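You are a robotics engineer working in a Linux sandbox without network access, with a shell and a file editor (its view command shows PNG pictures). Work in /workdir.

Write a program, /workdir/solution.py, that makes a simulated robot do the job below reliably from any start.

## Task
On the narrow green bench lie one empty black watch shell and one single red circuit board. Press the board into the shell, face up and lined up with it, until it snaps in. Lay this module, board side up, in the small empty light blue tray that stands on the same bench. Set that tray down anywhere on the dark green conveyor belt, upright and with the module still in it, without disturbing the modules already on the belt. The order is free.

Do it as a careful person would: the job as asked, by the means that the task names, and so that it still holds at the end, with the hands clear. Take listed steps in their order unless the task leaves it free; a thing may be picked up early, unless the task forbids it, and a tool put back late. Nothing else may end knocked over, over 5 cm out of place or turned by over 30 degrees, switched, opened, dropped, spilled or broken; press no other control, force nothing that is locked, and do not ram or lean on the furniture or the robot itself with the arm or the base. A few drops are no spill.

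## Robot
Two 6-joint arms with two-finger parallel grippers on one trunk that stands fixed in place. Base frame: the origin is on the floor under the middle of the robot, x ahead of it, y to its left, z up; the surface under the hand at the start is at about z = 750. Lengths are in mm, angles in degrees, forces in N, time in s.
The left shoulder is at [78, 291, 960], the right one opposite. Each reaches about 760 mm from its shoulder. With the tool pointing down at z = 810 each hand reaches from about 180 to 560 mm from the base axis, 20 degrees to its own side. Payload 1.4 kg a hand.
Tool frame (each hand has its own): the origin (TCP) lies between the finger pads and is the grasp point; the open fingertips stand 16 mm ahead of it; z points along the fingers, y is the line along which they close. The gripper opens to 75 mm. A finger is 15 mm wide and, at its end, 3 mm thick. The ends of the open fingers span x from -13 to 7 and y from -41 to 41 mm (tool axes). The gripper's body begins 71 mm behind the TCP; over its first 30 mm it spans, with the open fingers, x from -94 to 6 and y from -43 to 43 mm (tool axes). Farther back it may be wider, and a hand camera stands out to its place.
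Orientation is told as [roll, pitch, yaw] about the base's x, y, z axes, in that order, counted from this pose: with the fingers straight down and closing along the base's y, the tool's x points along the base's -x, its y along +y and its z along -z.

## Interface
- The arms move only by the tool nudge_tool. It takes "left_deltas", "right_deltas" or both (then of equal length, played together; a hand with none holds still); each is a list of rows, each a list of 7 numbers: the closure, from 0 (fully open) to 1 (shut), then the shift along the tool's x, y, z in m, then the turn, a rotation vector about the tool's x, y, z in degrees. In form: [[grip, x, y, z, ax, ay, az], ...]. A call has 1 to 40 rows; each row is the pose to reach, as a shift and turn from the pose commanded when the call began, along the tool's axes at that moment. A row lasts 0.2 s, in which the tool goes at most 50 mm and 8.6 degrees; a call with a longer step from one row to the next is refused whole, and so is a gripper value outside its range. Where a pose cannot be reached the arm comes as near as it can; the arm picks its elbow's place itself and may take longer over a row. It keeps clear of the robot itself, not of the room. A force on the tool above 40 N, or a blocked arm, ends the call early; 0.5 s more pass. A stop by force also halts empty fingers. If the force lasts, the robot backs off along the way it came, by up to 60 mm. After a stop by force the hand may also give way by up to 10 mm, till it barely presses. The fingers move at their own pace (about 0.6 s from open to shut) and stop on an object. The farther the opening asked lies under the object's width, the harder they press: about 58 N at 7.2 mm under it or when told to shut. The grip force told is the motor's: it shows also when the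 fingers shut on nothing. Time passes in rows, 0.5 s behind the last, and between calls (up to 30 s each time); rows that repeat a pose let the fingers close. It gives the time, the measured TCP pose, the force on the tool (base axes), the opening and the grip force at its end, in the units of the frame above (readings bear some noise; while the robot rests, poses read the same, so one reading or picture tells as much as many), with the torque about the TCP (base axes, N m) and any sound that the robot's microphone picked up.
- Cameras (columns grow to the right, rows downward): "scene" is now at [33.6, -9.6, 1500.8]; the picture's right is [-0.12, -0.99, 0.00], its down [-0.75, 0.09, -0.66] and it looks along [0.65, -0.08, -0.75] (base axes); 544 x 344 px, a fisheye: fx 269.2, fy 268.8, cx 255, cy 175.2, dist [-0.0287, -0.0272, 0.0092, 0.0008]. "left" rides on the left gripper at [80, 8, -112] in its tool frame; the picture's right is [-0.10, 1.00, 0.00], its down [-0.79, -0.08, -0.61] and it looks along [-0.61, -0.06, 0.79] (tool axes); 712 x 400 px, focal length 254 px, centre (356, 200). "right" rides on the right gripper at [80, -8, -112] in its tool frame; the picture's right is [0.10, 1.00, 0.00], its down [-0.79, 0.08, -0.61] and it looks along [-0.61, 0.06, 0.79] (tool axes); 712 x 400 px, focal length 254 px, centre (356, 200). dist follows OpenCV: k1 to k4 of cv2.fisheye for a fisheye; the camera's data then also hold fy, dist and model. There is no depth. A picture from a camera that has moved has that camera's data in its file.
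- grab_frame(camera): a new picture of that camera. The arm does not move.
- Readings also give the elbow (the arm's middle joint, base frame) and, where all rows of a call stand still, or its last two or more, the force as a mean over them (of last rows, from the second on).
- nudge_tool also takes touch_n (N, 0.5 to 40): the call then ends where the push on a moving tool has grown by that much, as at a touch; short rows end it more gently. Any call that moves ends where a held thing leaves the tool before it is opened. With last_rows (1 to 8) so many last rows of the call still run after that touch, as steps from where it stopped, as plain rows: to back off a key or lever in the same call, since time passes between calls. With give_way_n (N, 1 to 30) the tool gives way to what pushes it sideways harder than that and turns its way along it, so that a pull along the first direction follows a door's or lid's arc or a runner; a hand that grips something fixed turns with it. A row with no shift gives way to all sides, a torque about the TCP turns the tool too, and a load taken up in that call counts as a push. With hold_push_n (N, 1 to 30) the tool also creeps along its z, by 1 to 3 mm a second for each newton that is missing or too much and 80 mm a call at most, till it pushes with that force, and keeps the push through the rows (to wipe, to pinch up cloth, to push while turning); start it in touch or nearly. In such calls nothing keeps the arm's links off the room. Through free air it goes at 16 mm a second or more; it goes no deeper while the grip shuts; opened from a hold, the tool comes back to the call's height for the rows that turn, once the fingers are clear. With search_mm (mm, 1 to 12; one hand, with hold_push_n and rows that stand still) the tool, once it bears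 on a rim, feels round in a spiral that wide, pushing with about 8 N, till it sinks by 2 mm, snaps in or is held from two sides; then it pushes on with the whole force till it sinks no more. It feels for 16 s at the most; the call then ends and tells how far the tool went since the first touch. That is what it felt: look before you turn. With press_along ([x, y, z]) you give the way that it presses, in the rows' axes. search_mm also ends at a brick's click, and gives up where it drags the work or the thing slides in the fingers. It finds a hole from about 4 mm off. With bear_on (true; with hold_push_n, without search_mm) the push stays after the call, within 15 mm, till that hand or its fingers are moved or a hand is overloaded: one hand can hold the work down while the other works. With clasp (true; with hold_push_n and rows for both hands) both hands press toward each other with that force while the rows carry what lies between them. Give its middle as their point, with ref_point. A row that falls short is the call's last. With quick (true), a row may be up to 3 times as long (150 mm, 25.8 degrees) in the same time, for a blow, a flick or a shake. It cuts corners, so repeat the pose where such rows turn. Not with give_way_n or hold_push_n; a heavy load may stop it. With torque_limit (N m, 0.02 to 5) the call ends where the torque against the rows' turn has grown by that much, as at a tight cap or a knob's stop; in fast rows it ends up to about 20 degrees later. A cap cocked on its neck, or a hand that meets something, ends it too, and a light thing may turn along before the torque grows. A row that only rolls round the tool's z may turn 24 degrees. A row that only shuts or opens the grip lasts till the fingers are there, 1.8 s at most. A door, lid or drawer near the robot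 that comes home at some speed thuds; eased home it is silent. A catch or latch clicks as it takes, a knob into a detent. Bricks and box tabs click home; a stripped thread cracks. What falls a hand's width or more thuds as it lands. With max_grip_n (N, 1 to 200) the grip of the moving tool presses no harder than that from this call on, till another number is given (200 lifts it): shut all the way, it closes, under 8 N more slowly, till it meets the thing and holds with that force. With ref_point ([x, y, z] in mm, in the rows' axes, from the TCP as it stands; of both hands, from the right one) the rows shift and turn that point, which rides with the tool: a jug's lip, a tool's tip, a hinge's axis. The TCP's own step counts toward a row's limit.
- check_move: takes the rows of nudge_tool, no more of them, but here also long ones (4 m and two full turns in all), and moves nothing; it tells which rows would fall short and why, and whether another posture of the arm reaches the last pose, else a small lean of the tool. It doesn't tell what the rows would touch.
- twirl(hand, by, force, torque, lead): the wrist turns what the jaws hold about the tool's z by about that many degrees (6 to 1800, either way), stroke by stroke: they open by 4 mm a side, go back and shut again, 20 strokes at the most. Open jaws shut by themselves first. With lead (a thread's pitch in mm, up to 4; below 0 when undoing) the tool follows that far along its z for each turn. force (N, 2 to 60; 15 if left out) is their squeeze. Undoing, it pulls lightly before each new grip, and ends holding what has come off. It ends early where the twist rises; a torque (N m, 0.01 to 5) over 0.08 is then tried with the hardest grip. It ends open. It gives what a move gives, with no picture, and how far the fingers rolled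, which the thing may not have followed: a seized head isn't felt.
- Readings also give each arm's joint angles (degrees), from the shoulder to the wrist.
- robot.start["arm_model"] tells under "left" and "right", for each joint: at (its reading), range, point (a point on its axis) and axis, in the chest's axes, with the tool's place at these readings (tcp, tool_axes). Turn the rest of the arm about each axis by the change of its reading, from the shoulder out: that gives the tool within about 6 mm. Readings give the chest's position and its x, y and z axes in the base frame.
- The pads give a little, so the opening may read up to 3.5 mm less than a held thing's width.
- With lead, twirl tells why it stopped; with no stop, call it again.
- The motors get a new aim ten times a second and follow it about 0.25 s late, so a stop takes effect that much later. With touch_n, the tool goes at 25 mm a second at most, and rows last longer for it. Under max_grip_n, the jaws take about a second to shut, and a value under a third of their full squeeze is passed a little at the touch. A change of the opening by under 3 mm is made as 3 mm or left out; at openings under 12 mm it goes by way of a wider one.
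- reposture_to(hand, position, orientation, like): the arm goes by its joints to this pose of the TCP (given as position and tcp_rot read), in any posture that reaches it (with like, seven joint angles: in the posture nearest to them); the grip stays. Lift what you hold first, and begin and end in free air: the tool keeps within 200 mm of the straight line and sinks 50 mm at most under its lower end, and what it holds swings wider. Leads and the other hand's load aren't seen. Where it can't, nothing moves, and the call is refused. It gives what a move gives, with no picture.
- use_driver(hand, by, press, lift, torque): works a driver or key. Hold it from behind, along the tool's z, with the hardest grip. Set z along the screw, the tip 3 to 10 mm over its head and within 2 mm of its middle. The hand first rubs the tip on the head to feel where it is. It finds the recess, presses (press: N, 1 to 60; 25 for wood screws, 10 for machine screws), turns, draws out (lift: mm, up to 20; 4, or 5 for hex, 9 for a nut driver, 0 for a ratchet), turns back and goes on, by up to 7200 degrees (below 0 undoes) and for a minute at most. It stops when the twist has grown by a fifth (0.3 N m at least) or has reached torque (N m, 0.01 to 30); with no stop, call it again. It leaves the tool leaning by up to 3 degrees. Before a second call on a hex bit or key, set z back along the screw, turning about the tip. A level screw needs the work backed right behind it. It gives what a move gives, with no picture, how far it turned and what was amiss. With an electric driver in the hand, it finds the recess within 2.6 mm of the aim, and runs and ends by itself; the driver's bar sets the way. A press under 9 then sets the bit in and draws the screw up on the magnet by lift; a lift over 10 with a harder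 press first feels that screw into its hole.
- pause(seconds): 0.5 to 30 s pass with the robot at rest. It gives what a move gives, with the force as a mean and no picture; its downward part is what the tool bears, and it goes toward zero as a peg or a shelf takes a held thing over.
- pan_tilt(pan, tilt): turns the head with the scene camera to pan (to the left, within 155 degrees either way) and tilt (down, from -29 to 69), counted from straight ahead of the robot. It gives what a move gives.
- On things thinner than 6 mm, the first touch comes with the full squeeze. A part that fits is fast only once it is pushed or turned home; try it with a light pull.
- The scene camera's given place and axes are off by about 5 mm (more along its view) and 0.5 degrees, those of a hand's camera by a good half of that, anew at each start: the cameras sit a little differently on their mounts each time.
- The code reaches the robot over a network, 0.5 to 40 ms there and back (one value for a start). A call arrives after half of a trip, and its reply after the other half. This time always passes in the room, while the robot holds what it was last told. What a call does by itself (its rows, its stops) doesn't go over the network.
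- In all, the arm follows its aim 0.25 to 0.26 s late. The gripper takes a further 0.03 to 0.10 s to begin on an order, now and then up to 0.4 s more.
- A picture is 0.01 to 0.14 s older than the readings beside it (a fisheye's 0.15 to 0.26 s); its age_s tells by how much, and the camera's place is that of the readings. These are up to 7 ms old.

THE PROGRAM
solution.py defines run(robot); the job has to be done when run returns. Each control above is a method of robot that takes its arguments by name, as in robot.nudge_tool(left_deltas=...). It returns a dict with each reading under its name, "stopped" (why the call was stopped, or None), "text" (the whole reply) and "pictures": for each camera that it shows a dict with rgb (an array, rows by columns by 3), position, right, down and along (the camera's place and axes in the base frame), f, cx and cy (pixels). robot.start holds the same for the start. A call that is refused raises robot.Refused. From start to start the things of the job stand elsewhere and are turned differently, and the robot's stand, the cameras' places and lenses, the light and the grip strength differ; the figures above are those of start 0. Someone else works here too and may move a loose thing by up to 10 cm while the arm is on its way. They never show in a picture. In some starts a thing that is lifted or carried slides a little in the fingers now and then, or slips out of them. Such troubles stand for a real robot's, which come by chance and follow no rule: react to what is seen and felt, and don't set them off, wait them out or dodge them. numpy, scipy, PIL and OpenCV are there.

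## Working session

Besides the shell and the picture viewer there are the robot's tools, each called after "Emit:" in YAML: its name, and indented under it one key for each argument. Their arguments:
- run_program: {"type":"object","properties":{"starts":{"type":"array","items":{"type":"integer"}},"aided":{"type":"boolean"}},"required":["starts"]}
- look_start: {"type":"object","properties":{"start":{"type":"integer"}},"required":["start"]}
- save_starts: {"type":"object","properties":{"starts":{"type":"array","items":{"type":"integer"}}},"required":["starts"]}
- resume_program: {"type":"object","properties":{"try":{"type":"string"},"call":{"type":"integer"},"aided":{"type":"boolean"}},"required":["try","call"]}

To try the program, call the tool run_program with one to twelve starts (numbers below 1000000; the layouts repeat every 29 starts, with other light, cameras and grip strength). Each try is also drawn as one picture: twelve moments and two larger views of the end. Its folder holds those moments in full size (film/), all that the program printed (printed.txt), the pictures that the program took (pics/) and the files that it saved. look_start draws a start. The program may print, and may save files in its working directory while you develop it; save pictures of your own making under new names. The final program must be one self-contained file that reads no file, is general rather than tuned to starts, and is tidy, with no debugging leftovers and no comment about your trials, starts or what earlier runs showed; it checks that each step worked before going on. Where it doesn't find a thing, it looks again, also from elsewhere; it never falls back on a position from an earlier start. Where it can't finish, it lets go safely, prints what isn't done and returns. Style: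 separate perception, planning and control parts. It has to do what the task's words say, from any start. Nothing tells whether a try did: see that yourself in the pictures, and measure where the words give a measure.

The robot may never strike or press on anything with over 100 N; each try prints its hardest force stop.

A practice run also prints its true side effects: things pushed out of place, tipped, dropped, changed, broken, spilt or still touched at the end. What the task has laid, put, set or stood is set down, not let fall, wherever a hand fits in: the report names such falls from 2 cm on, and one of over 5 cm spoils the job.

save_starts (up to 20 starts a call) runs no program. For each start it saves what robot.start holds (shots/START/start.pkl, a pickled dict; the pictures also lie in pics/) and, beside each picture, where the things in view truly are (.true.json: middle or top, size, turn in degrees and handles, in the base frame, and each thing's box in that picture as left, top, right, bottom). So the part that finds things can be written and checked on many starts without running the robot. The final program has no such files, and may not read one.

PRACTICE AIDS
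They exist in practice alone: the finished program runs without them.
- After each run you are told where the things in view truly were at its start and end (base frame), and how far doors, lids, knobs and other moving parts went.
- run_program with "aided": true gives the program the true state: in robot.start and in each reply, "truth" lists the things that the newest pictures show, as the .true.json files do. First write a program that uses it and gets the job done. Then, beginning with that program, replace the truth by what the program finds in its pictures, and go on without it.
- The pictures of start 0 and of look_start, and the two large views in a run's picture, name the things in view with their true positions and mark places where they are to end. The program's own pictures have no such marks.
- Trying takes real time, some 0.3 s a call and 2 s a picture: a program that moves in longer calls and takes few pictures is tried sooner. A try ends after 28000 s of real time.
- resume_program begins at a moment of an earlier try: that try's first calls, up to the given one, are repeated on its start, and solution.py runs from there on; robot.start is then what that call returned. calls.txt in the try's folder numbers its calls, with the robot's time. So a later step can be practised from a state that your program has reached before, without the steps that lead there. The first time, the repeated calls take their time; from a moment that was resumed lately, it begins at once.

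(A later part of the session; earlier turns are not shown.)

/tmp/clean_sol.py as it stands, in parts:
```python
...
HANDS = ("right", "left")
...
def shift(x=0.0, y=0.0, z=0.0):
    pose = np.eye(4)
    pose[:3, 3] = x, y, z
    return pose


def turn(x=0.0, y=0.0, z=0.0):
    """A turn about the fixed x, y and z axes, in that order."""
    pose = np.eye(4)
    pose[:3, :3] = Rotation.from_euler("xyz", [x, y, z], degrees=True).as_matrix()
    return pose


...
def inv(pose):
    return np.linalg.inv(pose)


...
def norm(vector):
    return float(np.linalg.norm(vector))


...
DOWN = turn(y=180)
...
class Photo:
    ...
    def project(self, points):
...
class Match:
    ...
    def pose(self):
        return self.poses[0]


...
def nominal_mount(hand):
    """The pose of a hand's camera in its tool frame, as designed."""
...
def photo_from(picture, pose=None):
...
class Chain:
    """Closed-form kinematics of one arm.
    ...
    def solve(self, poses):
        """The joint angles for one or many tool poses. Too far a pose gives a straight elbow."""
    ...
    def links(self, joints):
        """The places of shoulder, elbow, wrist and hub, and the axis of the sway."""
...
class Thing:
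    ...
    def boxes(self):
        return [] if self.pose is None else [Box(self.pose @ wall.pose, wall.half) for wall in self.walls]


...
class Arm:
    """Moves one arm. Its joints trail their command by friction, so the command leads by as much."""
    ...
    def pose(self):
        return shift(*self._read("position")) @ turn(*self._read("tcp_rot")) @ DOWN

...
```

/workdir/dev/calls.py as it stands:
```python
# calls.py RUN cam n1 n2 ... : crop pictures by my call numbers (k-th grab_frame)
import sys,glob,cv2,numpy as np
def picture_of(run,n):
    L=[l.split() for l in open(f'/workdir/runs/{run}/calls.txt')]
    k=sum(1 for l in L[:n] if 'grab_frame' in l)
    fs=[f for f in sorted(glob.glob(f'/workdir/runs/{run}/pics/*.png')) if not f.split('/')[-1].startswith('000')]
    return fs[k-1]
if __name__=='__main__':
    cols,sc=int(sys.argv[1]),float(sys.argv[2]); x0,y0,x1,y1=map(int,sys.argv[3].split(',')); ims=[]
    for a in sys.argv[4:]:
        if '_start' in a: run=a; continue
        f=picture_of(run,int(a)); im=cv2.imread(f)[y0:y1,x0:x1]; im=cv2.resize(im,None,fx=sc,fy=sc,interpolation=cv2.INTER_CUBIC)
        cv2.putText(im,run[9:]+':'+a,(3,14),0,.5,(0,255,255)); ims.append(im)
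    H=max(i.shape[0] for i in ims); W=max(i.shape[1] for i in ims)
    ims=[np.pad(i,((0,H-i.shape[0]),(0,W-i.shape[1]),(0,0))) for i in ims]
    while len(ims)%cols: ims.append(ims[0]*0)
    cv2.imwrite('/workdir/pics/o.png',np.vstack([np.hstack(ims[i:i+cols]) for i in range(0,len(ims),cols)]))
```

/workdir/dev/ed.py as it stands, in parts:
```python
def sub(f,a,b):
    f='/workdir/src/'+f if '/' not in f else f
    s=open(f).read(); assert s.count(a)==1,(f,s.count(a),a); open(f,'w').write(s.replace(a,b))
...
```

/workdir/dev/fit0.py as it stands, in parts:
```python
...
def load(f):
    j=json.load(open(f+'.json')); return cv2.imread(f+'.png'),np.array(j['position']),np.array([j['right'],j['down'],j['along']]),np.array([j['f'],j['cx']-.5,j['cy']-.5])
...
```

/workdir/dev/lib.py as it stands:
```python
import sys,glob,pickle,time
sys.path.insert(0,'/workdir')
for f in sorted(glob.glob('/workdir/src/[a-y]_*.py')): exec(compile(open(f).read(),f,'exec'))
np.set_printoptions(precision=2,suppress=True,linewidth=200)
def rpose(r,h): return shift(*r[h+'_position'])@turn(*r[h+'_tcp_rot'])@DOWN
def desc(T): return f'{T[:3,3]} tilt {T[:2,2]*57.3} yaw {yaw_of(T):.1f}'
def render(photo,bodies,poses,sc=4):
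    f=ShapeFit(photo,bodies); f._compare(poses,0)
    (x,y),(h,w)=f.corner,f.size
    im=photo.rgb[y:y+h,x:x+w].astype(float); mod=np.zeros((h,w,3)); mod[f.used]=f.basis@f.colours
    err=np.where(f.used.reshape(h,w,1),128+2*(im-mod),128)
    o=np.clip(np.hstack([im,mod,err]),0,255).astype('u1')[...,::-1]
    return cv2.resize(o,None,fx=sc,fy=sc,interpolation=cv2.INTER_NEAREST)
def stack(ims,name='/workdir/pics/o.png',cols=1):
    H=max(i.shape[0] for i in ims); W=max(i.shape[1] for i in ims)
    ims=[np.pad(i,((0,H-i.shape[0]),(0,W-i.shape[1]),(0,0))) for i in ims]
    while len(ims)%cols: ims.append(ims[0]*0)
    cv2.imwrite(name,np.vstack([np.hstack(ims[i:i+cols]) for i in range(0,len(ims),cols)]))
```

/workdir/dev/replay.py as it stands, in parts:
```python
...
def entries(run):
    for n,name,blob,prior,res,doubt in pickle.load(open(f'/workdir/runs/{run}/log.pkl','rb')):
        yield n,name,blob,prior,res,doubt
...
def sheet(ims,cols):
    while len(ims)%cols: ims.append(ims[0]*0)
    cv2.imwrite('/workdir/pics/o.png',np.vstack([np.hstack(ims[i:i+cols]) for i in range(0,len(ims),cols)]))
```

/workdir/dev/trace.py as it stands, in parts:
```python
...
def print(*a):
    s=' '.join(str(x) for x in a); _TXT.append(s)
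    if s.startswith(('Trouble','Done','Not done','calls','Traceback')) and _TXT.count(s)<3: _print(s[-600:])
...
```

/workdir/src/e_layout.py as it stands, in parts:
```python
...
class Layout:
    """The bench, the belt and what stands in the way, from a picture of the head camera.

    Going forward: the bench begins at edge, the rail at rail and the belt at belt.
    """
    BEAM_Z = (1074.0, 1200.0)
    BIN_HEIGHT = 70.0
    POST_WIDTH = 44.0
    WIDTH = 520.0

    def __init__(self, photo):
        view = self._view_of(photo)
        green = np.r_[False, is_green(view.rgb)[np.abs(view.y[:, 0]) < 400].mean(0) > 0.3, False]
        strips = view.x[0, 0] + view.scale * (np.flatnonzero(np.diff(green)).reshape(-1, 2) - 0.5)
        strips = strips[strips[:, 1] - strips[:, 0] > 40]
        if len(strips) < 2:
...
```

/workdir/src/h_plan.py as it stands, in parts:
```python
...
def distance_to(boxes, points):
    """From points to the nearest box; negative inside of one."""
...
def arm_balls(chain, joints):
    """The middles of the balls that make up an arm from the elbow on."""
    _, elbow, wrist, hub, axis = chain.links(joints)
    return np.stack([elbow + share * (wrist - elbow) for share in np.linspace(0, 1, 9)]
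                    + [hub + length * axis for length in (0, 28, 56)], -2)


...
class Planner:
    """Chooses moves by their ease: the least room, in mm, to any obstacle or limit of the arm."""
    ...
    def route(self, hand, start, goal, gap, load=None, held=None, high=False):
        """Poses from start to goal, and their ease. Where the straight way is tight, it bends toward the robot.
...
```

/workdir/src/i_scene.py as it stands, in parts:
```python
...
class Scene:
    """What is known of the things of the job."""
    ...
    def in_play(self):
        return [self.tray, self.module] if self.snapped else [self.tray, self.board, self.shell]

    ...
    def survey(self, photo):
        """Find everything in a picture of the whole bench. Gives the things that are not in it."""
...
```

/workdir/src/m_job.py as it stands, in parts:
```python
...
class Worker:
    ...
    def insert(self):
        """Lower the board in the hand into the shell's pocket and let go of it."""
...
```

View /workdir/runs/029_start204/film.png

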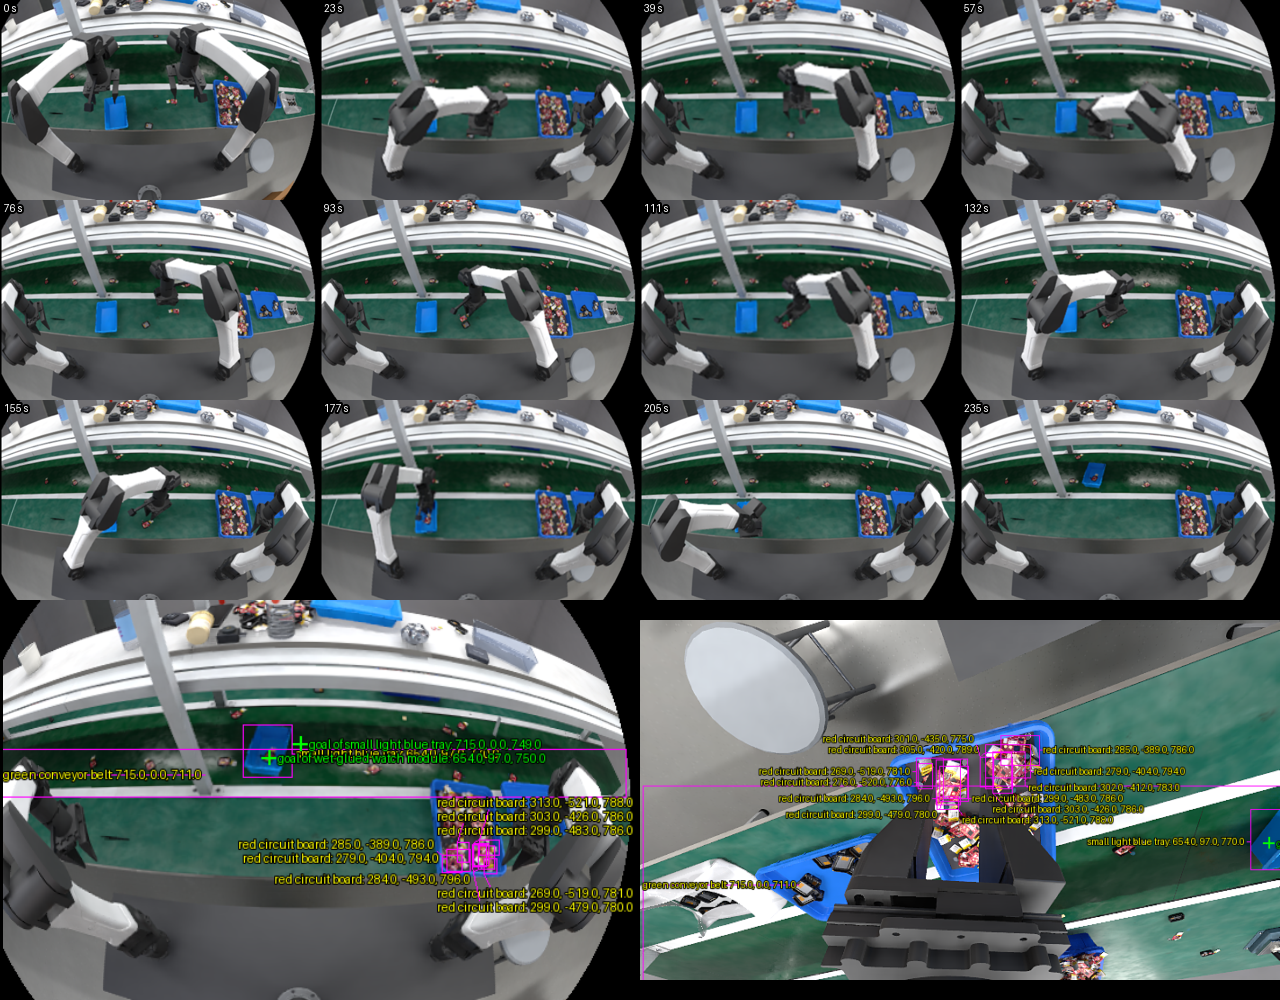

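```bash
cd /workdir; export OMP_NUM_THREADS=1; head -22 runs/029_start204/trace.txt | cut -c1-170; sed -n '160,170p' runs/029_start204/calls.txt | cut -c1-400; grep -l "leant" runs/0{21,22,23,24,25,28,29}*/trace.txt; cat dev/t22.py; ls runs/029_start204/pics | head -5; python3 dev/calls.py 2 1.7 0,0,544,344 029_start204 4 169
```

```text
>> 0 t0 survey 
    search 6 head tray (343.5,169.3,750.0 t0.0,0.0 y-170.0) l0.96
    search 6 head tray (352.0,158.6,750.0 t0.0,0.0 y-170.0) l0.96
    search 6 head board (425.8,-143.0,750.0 t0.0,0.0 y90.0) l0.96
    search 6 head board (395.0,186.7,754.0 t0.0,0.0 y-180.0) l0.49
    search 6 head shell (288.7,-3.8,750.0 t0.0,0.0 y-100.0) l0.92
    search 6 head shell (390.7,184.5,754.0 t0.0,0.0 y-170.0) l0.51
>> 6 t8 carry shell left (330.8,30.0,750.0 t0.0,0.0 y-30.0) c0.26 
>> 6 t8 pick shell left  
    mount [3.73 0.49 1.83]
Trouble: the tray is no longer where it was
>> 16 t23 recover  
>> 16 t23 survey 
    route left (200.0,460.0,960.0 t0.0,0.0 y-150.0) 25 e12
    search 20 head tray (366.6,234.8,750.0 t0.0,0.0 y-170.0) l0.95
    search 20 head tray (371.2,220.2,750.0 t0.0,0.0 y-170.0) l0.95
    search 20 head board (425.8,-143.0,750.0 t0.0,0.0 y90.0) l0.96
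    search 20 head board (419.4,248.7,754.0 t0.0,0.0 y-180.0) l0.49
    search 20 head shell (288.7,-3.8,750.0 t0.0,0.0 y-100.0) l0.92
    search 20 head shell (412.9,244.3,754.0 t0.0,0.0 y-170.0) l0.51
>> 20 t30 carry shell right (330.8,30.0,750.0 t0.0,0.0 y-60.0) c0.38 
>> 20 t30 pick shell right  
160 182.6 s nudge_tool
161 183.4 s nudge_tool
162 184.7 s nudge_tool
163 185.9 s nudge_tool
164 187.7 s nudge_tool
165 188.8 s nudge_tool
166 189.6 s reposture_to
167 192.8 s nudge_tool
168 193.8 s pan_tilt
169 193.8 s grab_frame
170 197.0 s nudge_tool
runs/029_start204/trace.txt
from replay import *
import json,re,clean_sol as C
def head(run,n):
    f=picture_of(run,n); j=json.load(open(f[:-4]+'.json')); return f,j
_s=C.search
def s2(ph,sh,*a,**k):
    r=_s(ph,sh,*a,**k); L.append('%s%s %.2f'%({id(SHELL):'s',id(BOARD):'b',id(MODULE):'m',id(TRAY):'t'}[id(sh)],'T' if a[-1] is C.is_blue else '',r[1])); return r
C.search=s2
for run in sorted(glob.glob('/workdir/runs/02[01]_*')):
    run=run.split('/')[-1]; tr=open(f'/workdir/runs/{run}/trace.txt').read()
    ns=sorted({int(n) for n in re.findall(r'search (\d+) head tray',tr)}); sc=Scene(); out=run
    for n in ns:
        f,j=head(run,n); pic=dict(j); pic['rgb']=cv2.imread(f)[...,::-1].copy()
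        if n==ns[0] and run.endswith('14'): print(j.keys())
        sc.snapped=bool(re.search(r'search %d head module'%n,tr)); L=[]
        miss=sc.survey(photo_from(pic)); out+=' | '+' '.join(L[2:])+(' MISS' if miss else '')
    print(out,flush=True)
000_left.json
000_left.png
000_right.json
000_right.png
000_scene.json
```

View /workdir/pics/o.png

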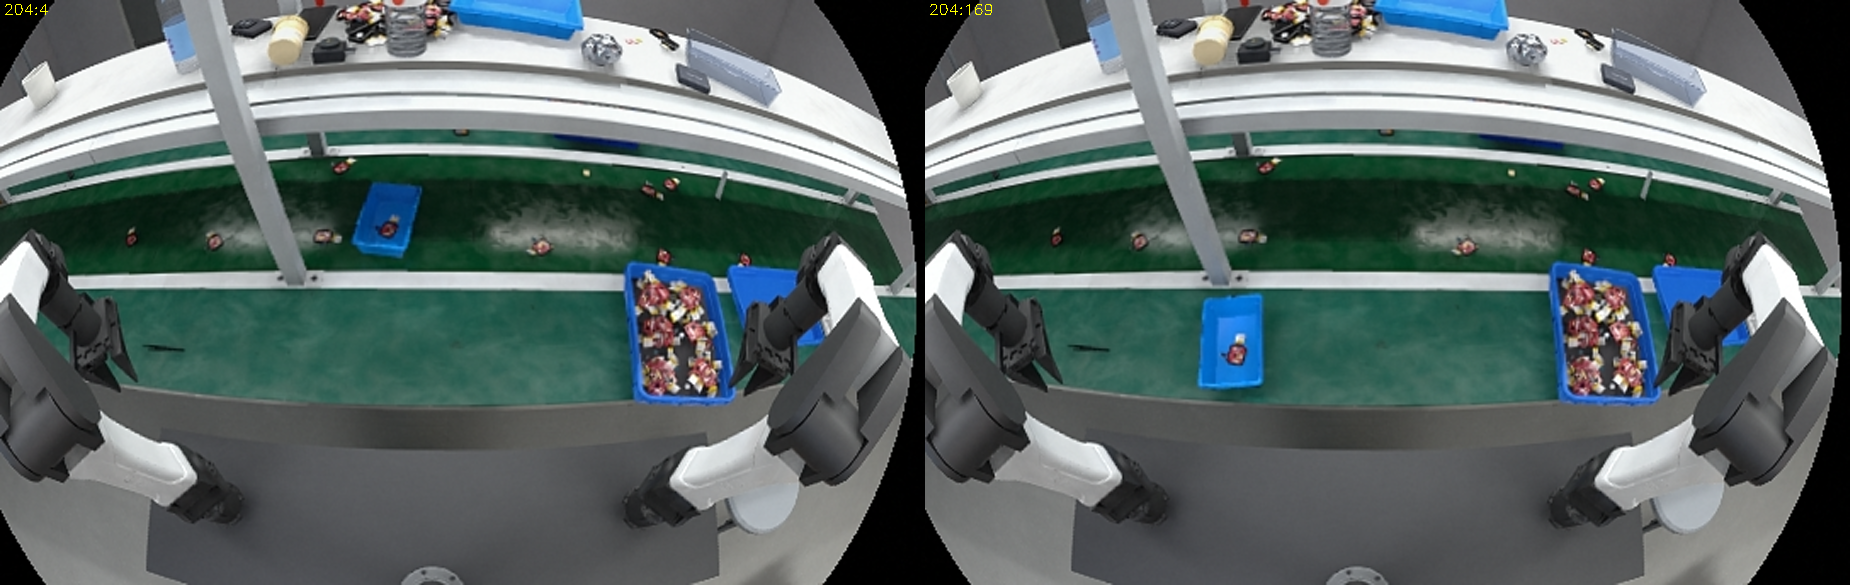

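```bash
cd /workdir; export OMP_NUM_THREADS=1; cat > dev/t27.py <<'E'
from replay import *
import json,re
def head(run,n):
    f=picture_of(run,n); pic=json.load(open(f[:-4]+'.json')); pic['rgb']=cv2.imread(f)[...,::-1].copy(); return photo_from(pic)
def first_scene(run):
    tr=open(f'/workdir/runs/{run}/trace.txt').read(); n=int(re.findall(r'search (\d+) head tray',tr)[0]); sc=Scene(); sc.survey(head(run,n)); return sc,n
if __name__=='__main__':
  for run in sorted(sum([glob.glob('/workdir/runs/'+a+'*') for a in sys.argv[1:]],[])):
    run=run.split('/')[-1]; sc,n=first_scene(run); L=sc.layout
    print(run,'%.0f %.0f %.0f'%(L.edge,L.rail,L.belt),[b.pose[:2,3].round() for b in L.boxes[1:] if b.half[2]>200],flush=True)
E
cd dev; python3 t27.py 029
```

```text
029_start200 264 496 539 [array([518., 285.])]
029_start201 214 449 491 [array([470., 226.])]
029_start202 216 449 491 [array([470., 233.])]
029_start203 211 439 484 [array([461., 281.])]
029_start204 269 509 546 [array([528., 275.])]
029_start205 264 496 541 [array([519., 282.])]
029_start206 256 486 529 [array([508., 219.])]
029_start207 261 496 536 [array([516., 269.])]
029_start208 214 451 491 [array([471., 284.])]
029_start209 216 446 494 [array([470., 233.])]
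029_start210 214 446 486 [array([466., 124.])]
029_start211 269 504 546 [array([525., 275.])]
```

```bash
cd /workdir/dev; export OMP_NUM_THREADS=1; cat > /tmp/t.py <<'E'
import sys; sys.path.insert(0,'/workdir/dev')
from t27 import *
run='029_start204'
sc,n=first_scene(run)
st=pickle.load(open('/workdir/shots/1/start.pkl','rb'))
ch={h:Chain(st['arm_model'][h],np.array(st['chest position'])) for h in HANDS}
E=[e for e in entries(run) if e[0]==152]
for e in E:
    pose=pickle.loads(e[2])[0]; print(e[1],e[4][:3,3])
tool=pose@inv(shift(3.73,.49,1.83)@nominal_mount('left')); print(tool)
sc.tray.pose=shift(371.2,220.2,750)@turn(z=-170); sc.snapped=True; sc.module.pose=shift(359,215,754)@turn(z=-5)
pl=Planner(ch,sc.layout,sc.in_play(),{h:[] for h in HANDS})
start=shift(z=2)@tool
goal=shift(200,460,960)@turn(z=30)@DOWN
P,e=pl.route('left',start,goal,29)
print(e)
for p in [start]+P[:12]:
    j=ch['left'].solve(p); L=ch['left'].links(j)
    balls=arm_balls(ch['left'],j)
    print(p[:3,3].round(),j.round(),'elbow',L[1].round(),'wrist',L[2].round(),'hub',L[3].round(),'motor',balls[-1].round(),[ (distance_to([b],balls).min()-35).round() for b in sc.layout.boxes[:2]])
E
python3 /tmp/t.py; ls /workdir/runs/029_start204/film; python3 - <<'E'
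import json
j=json.load(open('/workdir/runs/029_start204/pics/000_scene.json')); print(j)
E
```

```text
module [346.67 218.01 775.26]
tray [362.2  219.69 746.52]
[[ -1.     0.02  -0.01 381.3 ]
 [  0.02   1.     0.01 214.  ]
 [  0.01   0.01  -1.   794.5 ]
 [  0.     0.     0.     1.  ]]
14.073371887207031
[381. 214. 797.] [-14.  34.  90.  57.   0. -12.] elbow [ 225.  260. 1178.] wrist [ 428.  211. 1036.] hub [427. 211. 962.] motor [481. 198. 962.] [np.float32(65.0), np.float32(25.0)]
[381. 214. 818.] [-14.  32.  88.  61.   0. -12.] elbow [ 216.  262. 1184.] wrist [ 428.  211. 1057.] hub [427. 211. 983.] motor [481. 198. 983.] [np.float32(65.0), np.float32(25.0)]
[381. 214. 839.] [-14.  30.  86.  65.   0. -12.] elbow [ 208.  264. 1189.] wrist [ 428.  211. 1078.] hub [ 427.  211. 1004.] motor [ 481.  198. 1004.] [np.float32(58.0), np.float32(25.0)]
[368. 232. 836.] [-11.  27.  91.  62.   0. -12.] elbow [ 197.  273. 1196.] wrist [ 415.  231. 1076.] hub [ 414.  231. 1002.] motor [ 469.  220. 1001.] [np.float32(65.0), np.float32(14.0)]
[355. 249. 838.] [ -8.  24.  96.  61.   0. -11.] elbow [ 185.  282. 1202.] wrist [ 402.  250. 1078.] hub [ 401.  250. 1004.] motor [ 456.  242. 1003.] [np.float32(65.0), np.float32(15.0)]
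[342. 267. 844.] [ -5.  20. 100.  61.   0. -11.] elbow [ 170.  290. 1208.] wrist [ 389.  270. 1083.] hub [ 388.  270. 1009.] motor [ 444.  265. 1009.] [np.float32(65.0), np.float32(27.0)]
[329. 284. 843.] [ -2.  17. 103.  60.   0. -10.] elbow [ 159.  297. 1212.] wrist [ 375.  289. 1083.] hub [ 375.  289. 1009.] motor [ 431.  287. 1009.] [np.float32(65.0), np.float32(40.0)]
[317. 302. 855.] [  2.  13. 106.  62.   0.  -8.] elbow [ 141.  302. 1217.] wrist [ 362.  309. 1095.] hub [ 361.  309. 1021.] motor [ 417.  310. 1020.] [np.float32(65.0), np.float32(54.0)]
[304. 319. 867.] [  6.  10. 107.  64.   0.  -7.] elbow [ 124.  306. 1220.] wrist [ 349.  328. 1107.] hub [ 348.  328. 1033.] motor [ 404.  334. 1032.] [np.float32(65.0), np.float32(65.0)]
[291. 337. 878.] [ 10.   6. 108.  66.   0.  -5.] elbow [ 109.  308. 1222.] wrist [ 335.  348. 1118.] hub [ 335.  347. 1044.] motor [ 390.  357. 1044.] [np.float32(65.0), np.float32(65.0)]
[278. 355. 890.] [ 14.   3. 108.  69.   0.  -2.] elbow [  94.  309. 1224.] wrist [ 321.  367. 1130.] hub [ 321.  367. 1056.] motor [ 375.  381. 1056.] [np.float32(65.0), np.float32(65.0)]
[265. 372. 902.] [ 19.   1. 108.  71.   0.   0.] elbow [  82.  308. 1224.] wrist [ 308.  386. 1142.] hub [ 307.  386. 1068.] motor [ 360.  405. 1067.] [np.float32(65.0), np.float32(65.0)]
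[252. 390. 917.] [ 24.  -2. 107.  75.   0.   3.] elbow [  72.  305. 1224.] wrist [ 294.  406. 1157.] hub [ 294.  405. 1083.] motor [ 345.  428. 1083.] [np.float32(65.0), np.float32(65.0)]
00_0s.png
01_23s.png
02_39s.png
03_57s.png
04_76s.png
05_93s.png
06_111s.png
07_132s.png
08_155s.png
09_177s.png
10_205s.png
11_235s.png
{'position': [21.2, -1.7, 1485.3], 'right': [-0.0261, -0.9997, 0.0], 'down': [-0.8745, 0.0228, -0.4844], 'along': [0.4843, -0.0126, -0.8748], 'f': 269.2, 'cx': 255.0, 'cy': 175.2, 'fy': 268.8, 'dist': [-0.0287, -0.0272, 0.0092, 0.0008], 'model': 'fisheye', 'age_s': 0.218}
```

```bash
cd /workdir/dev; export OMP_NUM_THREADS=1; cat > /tmp/t.py <<'E'
import sys; sys.path.insert(0,'/workdir/dev')
from t27 import *
st=pickle.load(open('/workdir/shots/1/start.pkl','rb'))
m=st['arm_model']['left']
for k in m: print(k,np.array(m[k]).round(2).tolist())
ims=[]
for s in (1,3,7):
    st=pickle.load(open(f'/workdir/shots/{s}/start.pkl','rb'))
    ph=photo_from(st['pictures']['scene'])
    class R: start=st
    sc=5; im=cv2.resize(ph.rgb[...,::-1].copy(),None,fx=sc,fy=sc,interpolation=cv2.INTER_CUBIC)
    for h in HANDS:
        a=Arm(R,h); j=a.chain.solve(a.pose); B=arm_balls(a.chain,j)
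        for b in B[-4:]:
            p=(ph.project(b)+.5)*sc; r=35/norm(b-ph.pose[:3,3])*269*sc
            cv2.circle(im,tuple(p.round().astype(int)),int(r),(0,255,255),1)
    c=(ph.project(a.pose[:3,3]*[1,0,1]+[50,0,150])*sc).astype(int)
    ims.append(im[max(c[1]-300,0):max(c[1]-300,0)+500,c[0]-700:c[0]+700])
sheet(ims,1)
E
python3 /tmp/t.py
```

```text
at [32.52, 18.12, 0.0, 89.14, 72.45, 89.5, 32.3]
range [[-148.0, 173.0], [-88.0, 118.0], [0.0, 0.0], [2.0, 175.0], [-88.0, 88.0], [2.0, 178.0], [-118.0, 118.0]]
point [[60.0, 300.0, -40.9], [76.9, 289.2, 0.0], [76.9, 289.2, 0.0], [146.1, 245.1, 250.9], [358.4, 109.7, 235.5], [392.0, 88.3, 161.7], [358.7, 109.2, 126.2]]
axis [[0.0, 0.0, -1.0], [0.54, 0.84, 0.0], [0.0, 0.0, 0.0], [0.54, 0.84, 0.0], [0.54, 0.84, 0.0], [0.84, -0.54, 0.0], [0.0, 0.01, 1.0]]Traceback (most recent call last):
  File "/tmp/t.py", line 5, in <module>
    for k in m: print(k,np.array(m[k]).round(2).tolist())
                        ~~~~~~~~~~~~~~~~~~~~^^^
numpy._core._exceptions._UFuncOutputCastingError: Cannot cast ufunc 'multiply' output from dtype('float64') to dtype('bool') with casting rule 'same_kind'
```

View /workdir/pics/o.png

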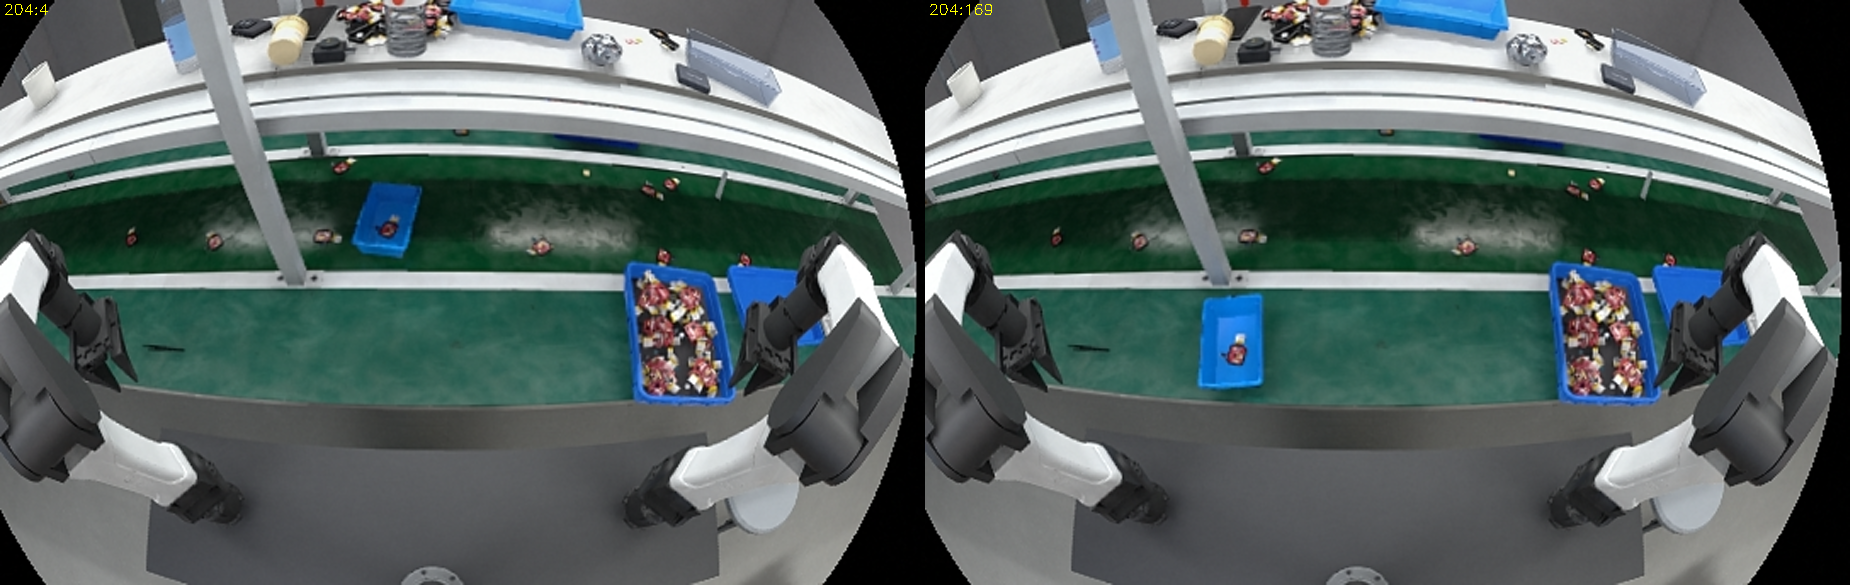

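```bash
cd /workdir/dev; export OMP_NUM_THREADS=1; cat > /tmp/t.py <<'E'
import sys; sys.path.insert(0,'/workdir/dev')
from t27 import *
ims=[]
for s in (1,3,7):
    st=pickle.load(open(f'/workdir/shots/{s}/start.pkl','rb'))
    ph=photo_from(st['pictures']['scene'])
    class R: start=st
    sc=5; im=cv2.resize(ph.rgb[...,::-1].copy(),None,fx=sc,fy=sc,interpolation=cv2.INTER_CUBIC)
    im=(255*(im/255.)**.6).astype(np.uint8)
    for h in HANDS:
        a=Arm(R,h); j=a.chain.solve(a.pose); B=arm_balls(a.chain,j)
        for b in B[-4:]:
            p=(ph.project(b)+.5)*sc; r=35/norm(b-ph.pose[:3,3])*269*sc
            cv2.circle(im,tuple(p.round().astype(int)),int(r),(0,255,255),1)
    c=(ph.project(a.pose[:3,3]*[1,0,1]+[50,0,150])*sc).astype(int)
    y=max(c[1]-300,0); x=max(c[0]-700,0)
    ims.append(im[y:y+500,x:x+1400])
sheet(ims,1)
E
python3 /tmp/t.py
```

```text
(no output)
```

View /workdir/pics/o.png

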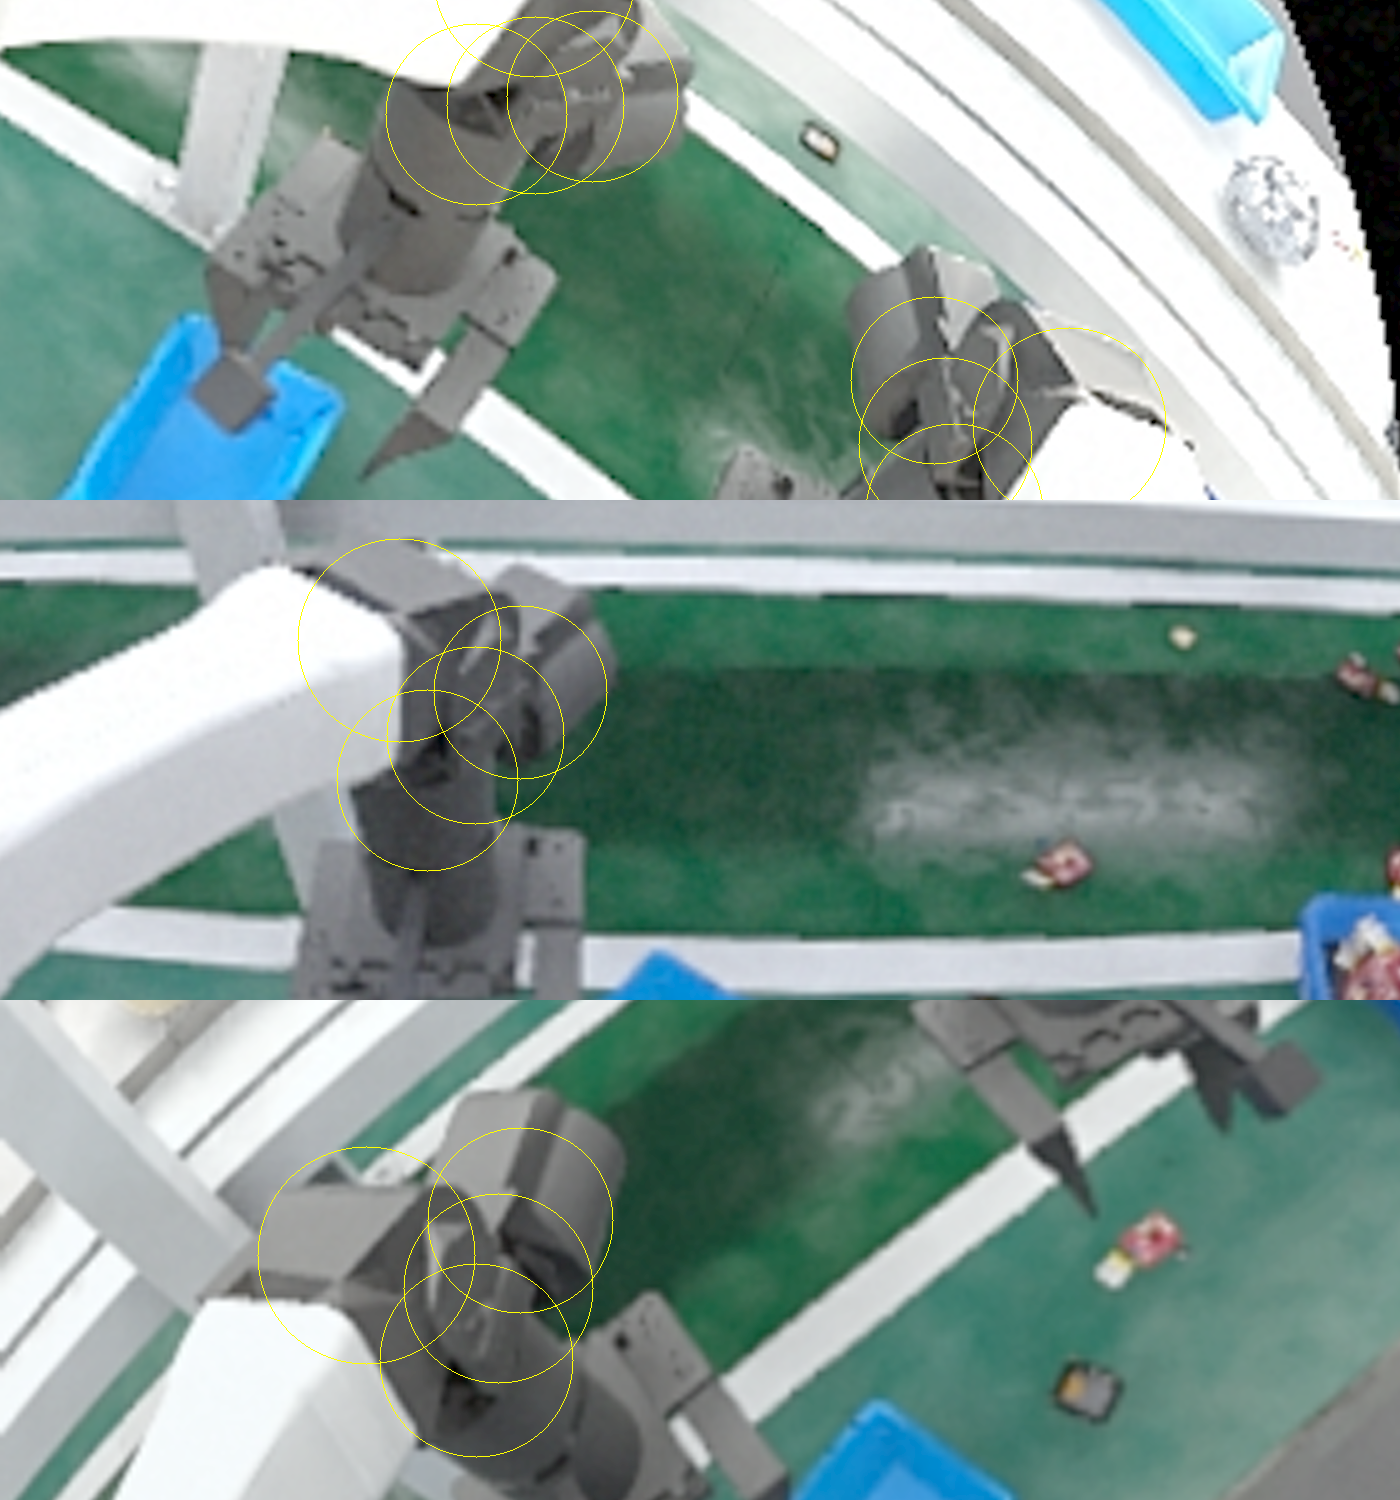

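```bash
cd /workdir/dev; export OMP_NUM_THREADS=1; cat t9.py | head -40; (python3 t23.py 0 1 > /tmp/a0.txt &) ; python3 t23.py 1 1 > /tmp/a1.txt; sleep 5; wc -l /tmp/a0.txt /tmp/a1.txt
```

```text
exec(open('/workdir/dev/lib.py').read())
exec(open('/workdir/dev/xlib.py').read())
from dev.truth import truth
st=pickle.load(open('shots/0/start.pkl','rb'))
chains={h:Chain(st['arm_model'][h],np.array(st['chest position'])) for h in HANDS}
class Lay: pass
def world(s):
    T=truth(s); g=lambda n:list(T[n].values())[0] if n in T else None
    cx,off=g('green conveyor belt')['centre'][:2]; L=Lay(); L.belt=cx-176; L.rail=L.belt-42; L.edge=L.belt-276
    L.boxes=[Box.between((L.belt-4,-2000,1074),(1200,2000,1200)),Box.over(np.array([[L.belt-21,273+off]]),800,22),Box.over(np.array([[L.edge-45,-630+off],[L.belt+30,-330+off]]),70,0),
      Box.over(np.array([[L.belt+62,-220+off]]),30,58),Box.over(np.array([[L.belt+88,230+off]]),30,58),Box.over(np.array([[L.belt+80,497+off]]),30,58),Box.over(np.array([[L.belt+50,-515+off]]),30,58)]
    th=make_things(); P=lambda t:shift(*t['centre'][:2],750)@turn(z=t['yaw'])
    th[0].pose=P(g(SN)); th[1].pose=P(g(BN) or dict(centre=[L.belt-128,-127+off],yaw=90))@shift(-13.2,-7.3); th[3].pose=P(g(TN))
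    return Planner(chains,L,th,{h:[] for h in HANDS}),th
d=lambda T:'(%d,%d,%d)'%(T[0,3],T[1,3],yaw_of(T))
gi=lambda th,p:[i for i,(g,c) in enumerate(th.grasps) if g is p.grasp][0]
def sim(pl,th):
    shell,board,module,tray=th; o=''
    def rt(t,p):
        _,e=pl.route(p.hand,shift(z=22)@t.pose@p.grasp,shift(z=22)@p.goal@p.grasp,pl.outfit(t.width,t,inv(p.grasp)),pl.obstacles(t),750); return e
    for k in range(4):
        hand,t,p=pl.prepare(*th)
        if t is None: break
        o+=f' {t.name}{d(t.pose)}>{p.hand[0]}{d(p.goal)} {p.cost:.2f} e{rt(t,p):.0f};'; t.pose=p.goal
    o+=f' ins {hand[0]} {pl.insertion(hand,board,shell,shell.pose[None])[0]:.2f} pick {pl.access(board,hand,board.grasps[0][0],board.pose[None],False)[0]:.2f}'
    module.pose=shell.pose; shell.pose=board.pose=None
    o+=f' press {pl.press(module).cost:.2f};'
    for t,goals in ((module,lambda:pl.in_tray(module,tray)),(tray,lambda:pl.on_belt(tray))):
        for k in range(3):
            p,last=pl.next_move(t,*goals()); o+=f' {t.name[0]}>{p.hand[0]}{gi(t,p)}{d(p.goal)} {p.cost:.2f} e{rt(t,p):.0f}'; t.pose=p.goal
            if last: break
        module.pose=None
    return o
if __name__=='__main__':
  for s in range(29):
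    t0=time.time(); o=sim(*world(s)); print(s,o,round(time.time()-t0),flush=True)
0 /tmp/a0.txt
0 /tmp/a1.txt
0 totalTraceback (most recent call last):
  File "/workdir/dev/t23.py", line 2, in <module>
    from replay import *
  File "/workdir/dev/replay.py", line 9, in <module>
    SH={'shell':SHELL,'board':BOARD,'module':MODULE,'tray':TRAY}
                ^^^^^
NameError: name 'SHELL' is not defined
```

```bash
cd /workdir/dev; export OMP_NUM_THREADS=1; pkill -f t23.py; sed -i 's/273+off\]\]),800,22)/276+off]]),800,Layout.POST_WIDTH\/2)/' t9.py; python3 t23.py 0 1 > /tmp/a0.txt & sleep 3; python3 t23.py 1 1 > /tmp/a1.txt; wait; wc -l /tmp/a0.txt /tmp/a1.txt
cat > /tmp/e.py <<'E'
exec(open('/workdir/dev/ed.py').read())
sub('h_plan.py','for length in (0, 28, 56)]','for length in (0, 36, 72)]')
sub('e_layout.py','POST_WIDTH = 44.0','POST_WIDTH = 60.0')
E
python3 /tmp/e.py; python3 t23.py 0 1 > /tmp/b0.txt & sleep 3; python3 t23.py 1 1 > /tmp/b1.txt; wait; for k in 0 1; do paste <(cut -d'|' -f1,2 /tmp/a$k.txt | cut -c1-24) <(cut -d'|' -f1 /tmp/b$k.txt); done
```

```text
   29 /tmp/a0.txt
   29 /tmp/a1.txt
   58 total
0.37 45 15 39 | 0 mvNone	0.37 45 15 39 
0.55 23 7 44 | 1 mvNone 	0.55 23 7 43 
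0.38 60 7 48 | 2 mvNone 	0.38 60 7 48 
0.54 92 13 38 | 3 mvNone	0.54 92 13 38 
0.24 89 13 34 | 4 mvNone	0.24 89 13 66 
0.51 62 12 38 | 5 mvNone	0.51 62 12 38 
0.28 104 10 34 | 6 mvNon	0.28 104 10 66 
0.33 77 11 39 | 7 mvNone	0.33 77 11 39 
0.25 60 14 34 | 8 mvNone	0.25 60 5 36 
0.35 62 10 48 | 9 mvNone	0.35 62 10 42 
0.25 22 11 39 | 10 mvNon	0.25 22 11 39 
0.32 92 11 40 | 11 mvNon	0.32 92 11 40 
0.47 86 11 39 | 12 mvNon	0.47 86 11 39 
0.34 68 7 40 | 13 mvNone	0.84 68 -0 48 
0.78 62 7 34 | 14 mvNone	0.78 62 7 34 
0.37 69 9 37 | 15 mvNone	0.37 69 9 37 
0.63 47 1 36 | 16 mvNone	3.00 47 -7 48 
0.22 44 11 36 | 17 mvNon	0.53 44 9 36 
0.26 65 13 60 | 18 mvNon	0.27 65 13 60 
0.38 47 10 53 | 19 mvNon	0.38 47 10 53 
0.31 62 15 34 | 20 mvNon	0.31 62 15 34 
0.39 20 10 34 | 21 mvNon	0.39 20 10 34 
0.28 30 13 48 | 22 mvNon	0.28 30 13 48 
0.79 77 7 38 | 23 mvNone	0.79 77 7 38 
0.23 62 13 34 | 24 mvNon	0.41 62 3 34 
0.39 73 9 39 | 25 mvNone	0.39 73 9 39 
0.26 111 11 42 | 26 mvNo	0.26 111 7 42 
0.40 133 14 44 | 27 mvNo	0.42 116 7 44 
0.25 104 10 54 | 28 mvNo	0.25 104 10 54 
0.40 45 15 39 | 0 mv1 s(	0.40 45 15 39 
0.40 21 9 36 | 1 mv3 s(2	0.41 21 9 36 
0.38 60 7 48 | 2 mv0 s(3	0.38 60 7 48 
0.32 63 13 34 | 3 mv1 s(	0.32 63 13 34 
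0.24 95 13 36 | 4 mv3 s(	0.24 106 13 68 
0.36 104 15 34 | 5 mv0 s	0.36 104 15 34 
0.28 101 10 34 | 6 mv1 s	0.28 101 10 66 
0.34 83 16 39 | 7 mv3 s(	0.34 83 16 39 
0.27 84 14 34 | 8 mv0 s(	0.27 84 5 36 
0.35 62 10 48 | 9 mv1 s(	0.35 62 10 42 
0.48 55 7 48 | 10 mv3 s(	0.47 35 7 48 
0.39 62 11 34 | 11 mv0 s	0.39 62 11 34 
0.43 84 11 34 | 12 mv1 s	0.43 84 11 34 
0.34 68 13 40 | 13 mv3 s	0.34 68 11 42 
0.26 62 14 34 | 14 mv0 s	0.26 62 14 34 
0.37 69 9 37 | 15 mv1 s(	0.37 69 9 37 
0.48 47 14 34 | 16 mv3 s	0.48 40 13 34 
0.25 61 11 36 | 17 mv0 s	0.53 61 9 36 
0.26 65 13 60 | 18 mv1 s	0.27 65 13 60 
0.39 47 9 53 | 19 mv3 s(	0.39 47 9 53 
0.27 104 14 34 | 20 mv0 	0.27 104 14 34 
0.43 23 10 34 | 21 mv1 s	0.43 23 10 34 
0.28 30 13 48 | 22 mv3 s	0.28 30 13 48 
1.09 62 5 49 | 23 mv0 s(	1.09 62 5 48 
0.27 55 13 34 | 24 mv1 s	0.41 55 3 34 
0.38 62 9 39 | 25 mv3 s(	0.38 62 9 39 
0.23 62 11 42 | 26 mv0 s	0.23 62 7 42 
0.40 133 14 44 | 27 mv1 	0.42 116 7 44 
0.29 83 13 55 | 28 mv3 s	0.29 83 13 55 
```

```bash
cd /workdir/dev; for s in 4 8 13 16 17 24 27; do grep -E "\| $s mv" /tmp/a0.txt /tmp/b0.txt | cut -c6-330; done; ls ../runs | grep -E "start(13|16|100|103|24|111)$" | tr '\n' ' '
```

```text
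a0.txt:0.24 89 13 34 | 4 mvNone s(363,-24,12) b(420,-140,89) t(359,113,43) edge263 |  ins r 0.11 pick 0.01 e20 press 0.04; m>l0(347,94,43) 0.24 e13 t>l3(631,60,80) 0.17 e14
b0.txt:0.24 89 13 66 | 4 mvNone s(363,-24,12) b(420,-140,89) t(359,113,43) edge263 |  ins r 0.11 pick 0.01 e20 press 0.04; m>l0(347,94,43) 0.24 e13 t>l9(631,60,-100) 0.20 e13
a0.txt:0.25 60 14 34 | 8 mvNone s(324,-47,143) b(419,-140,89) t(410,177,-109) edge264 |  s(324,-47,143)>r(326,-60,29) 0.25 e20; ins r 0.01 pick 0.01 e20 press 0.00; m>l0(412,199,-109) 0.17 e16 t>l9(632,60,-100) 0.18 e14
b0.txt:0.25 60 5 36 | 8 mvNone s(324,-47,143) b(419,-140,89) t(410,177,-109) edge264 |  s(324,-47,143)>r(326,-60,29) 0.25 e20; ins r 0.01 pick 0.01 e20 press 0.00; m>l0(412,199,-109) 0.17 e16 t>l9(632,60,-100) 0.20 e5
a0.txt:0.34 68 7 40 | 13 mvNone s(355,-113,-92) b(419,-140,89) t(439,213,100) edge264 |  ins r 0.11 pick 0.02 e16 press 0.05; m>r0(326,-60,29) 0.34 e13 m>l0(429,233,-80) 0.17 e17 t>l3(632,60,80) 0.29 e7
b0.txt:0.84 68 -0 48 | 13 mvNone s(355,-113,-92) b(419,-140,89) t(439,213,100) edge264 |  ins r 0.11 pick 0.02 e16 press 0.05; m>r0(326,-60,29) 0.34 e13 m>l0(429,233,-80) 0.17 e17 t>l3(632,60,80) 0.84 e-0
a0.txt:0.63 47 1 36 | 16 mvNone s(469,-11,116) b(420,-140,89) t(409,246,63) edge263 |  s(469,-11,116)>r(325,30,-29) 0.46 e14; ins r 0.02 pick 0.01 e20 press 0.01; m>l0(413,267,-117) 0.18 e17 t>l3(631,60,80) 0.63 e1
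b0.txt:3.00 47 -7 48 | 16 mvNone s(469,-11,116) b(420,-140,89) t(409,246,63) edge263 |  s(469,-11,116)>r(325,30,-29) 0.46 e14; ins r 0.02 pick 0.01 e20 press 0.01; m>l0(413,267,-117) 0.18 e17 t>l3(631,60,80) 3.00 e-7
a0.txt:0.22 44 11 36 | 17 mvNone s(296,-30,-2) b(419,-140,89) t(344,224,15) edge264 |  ins r 0.01 pick 0.01 e20 press 0.06; m>l0(315,209,15) 0.18 e18 t>l3(632,60,80) 0.22 e11
b0.txt:0.53 44 9 36 | 17 mvNone s(296,-30,-2) b(419,-140,89) t(344,224,15) edge264 |  ins r 0.01 pick 0.01 e20 press 0.06; m>l0(313,212,0) 0.32 e9 t>l7(650,90,-9) 0.53 e9
a0.txt:0.23 62 13 34 | 24 mvNone s(385,-45,17) b(418,-140,89) t(431,156,-91) edge263 |  s(385,-45,17)>r(325,-60,29) 0.22 e20; ins r 0.01 pick 0.01 e20 press 0.00; m>l0(425,177,-91) 0.17 e17 t>l9(631,60,-100) 0.23 e13
b0.txt:0.41 62 3 34 | 24 mvNone s(385,-45,17) b(418,-140,89) t(431,156,-91) edge263 |  s(385,-45,17)>r(325,-60,29) 0.22 e20; ins r 0.01 pick 0.01 e20 press 0.00; m>l0(425,177,-91) 0.17 e17 t>l9(631,60,-100) 0.41 e3
a0.txt:0.40 133 14 44 | 27 mvNone s(422,-107,133) b(369,-190,89) t(347,170,-22) edge214 |  ins r 0.10 pick 0.01 e14 press 0.11; m>r0(359,-30,119) 0.40 e14 m>l1(359,170,158) 0.27 e17 t>r9(612,-90,-59) 0.16 e15
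b0.txt:0.42 116 7 44 | 27 mvNone s(422,-107,133) b(369,-190,89) t(347,170,-22) edge214 |  ins r 0.10 pick 0.01 e14 press 0.11; m>r0(359,-30,119) 0.42 e14 m>l1(350,174,158) 0.29 e16 t>r9(612,-90,-59) 0.16 e7
014_start13 022_start13 022_start16 022_start24 024_start100 024_start103 024_start111 
```

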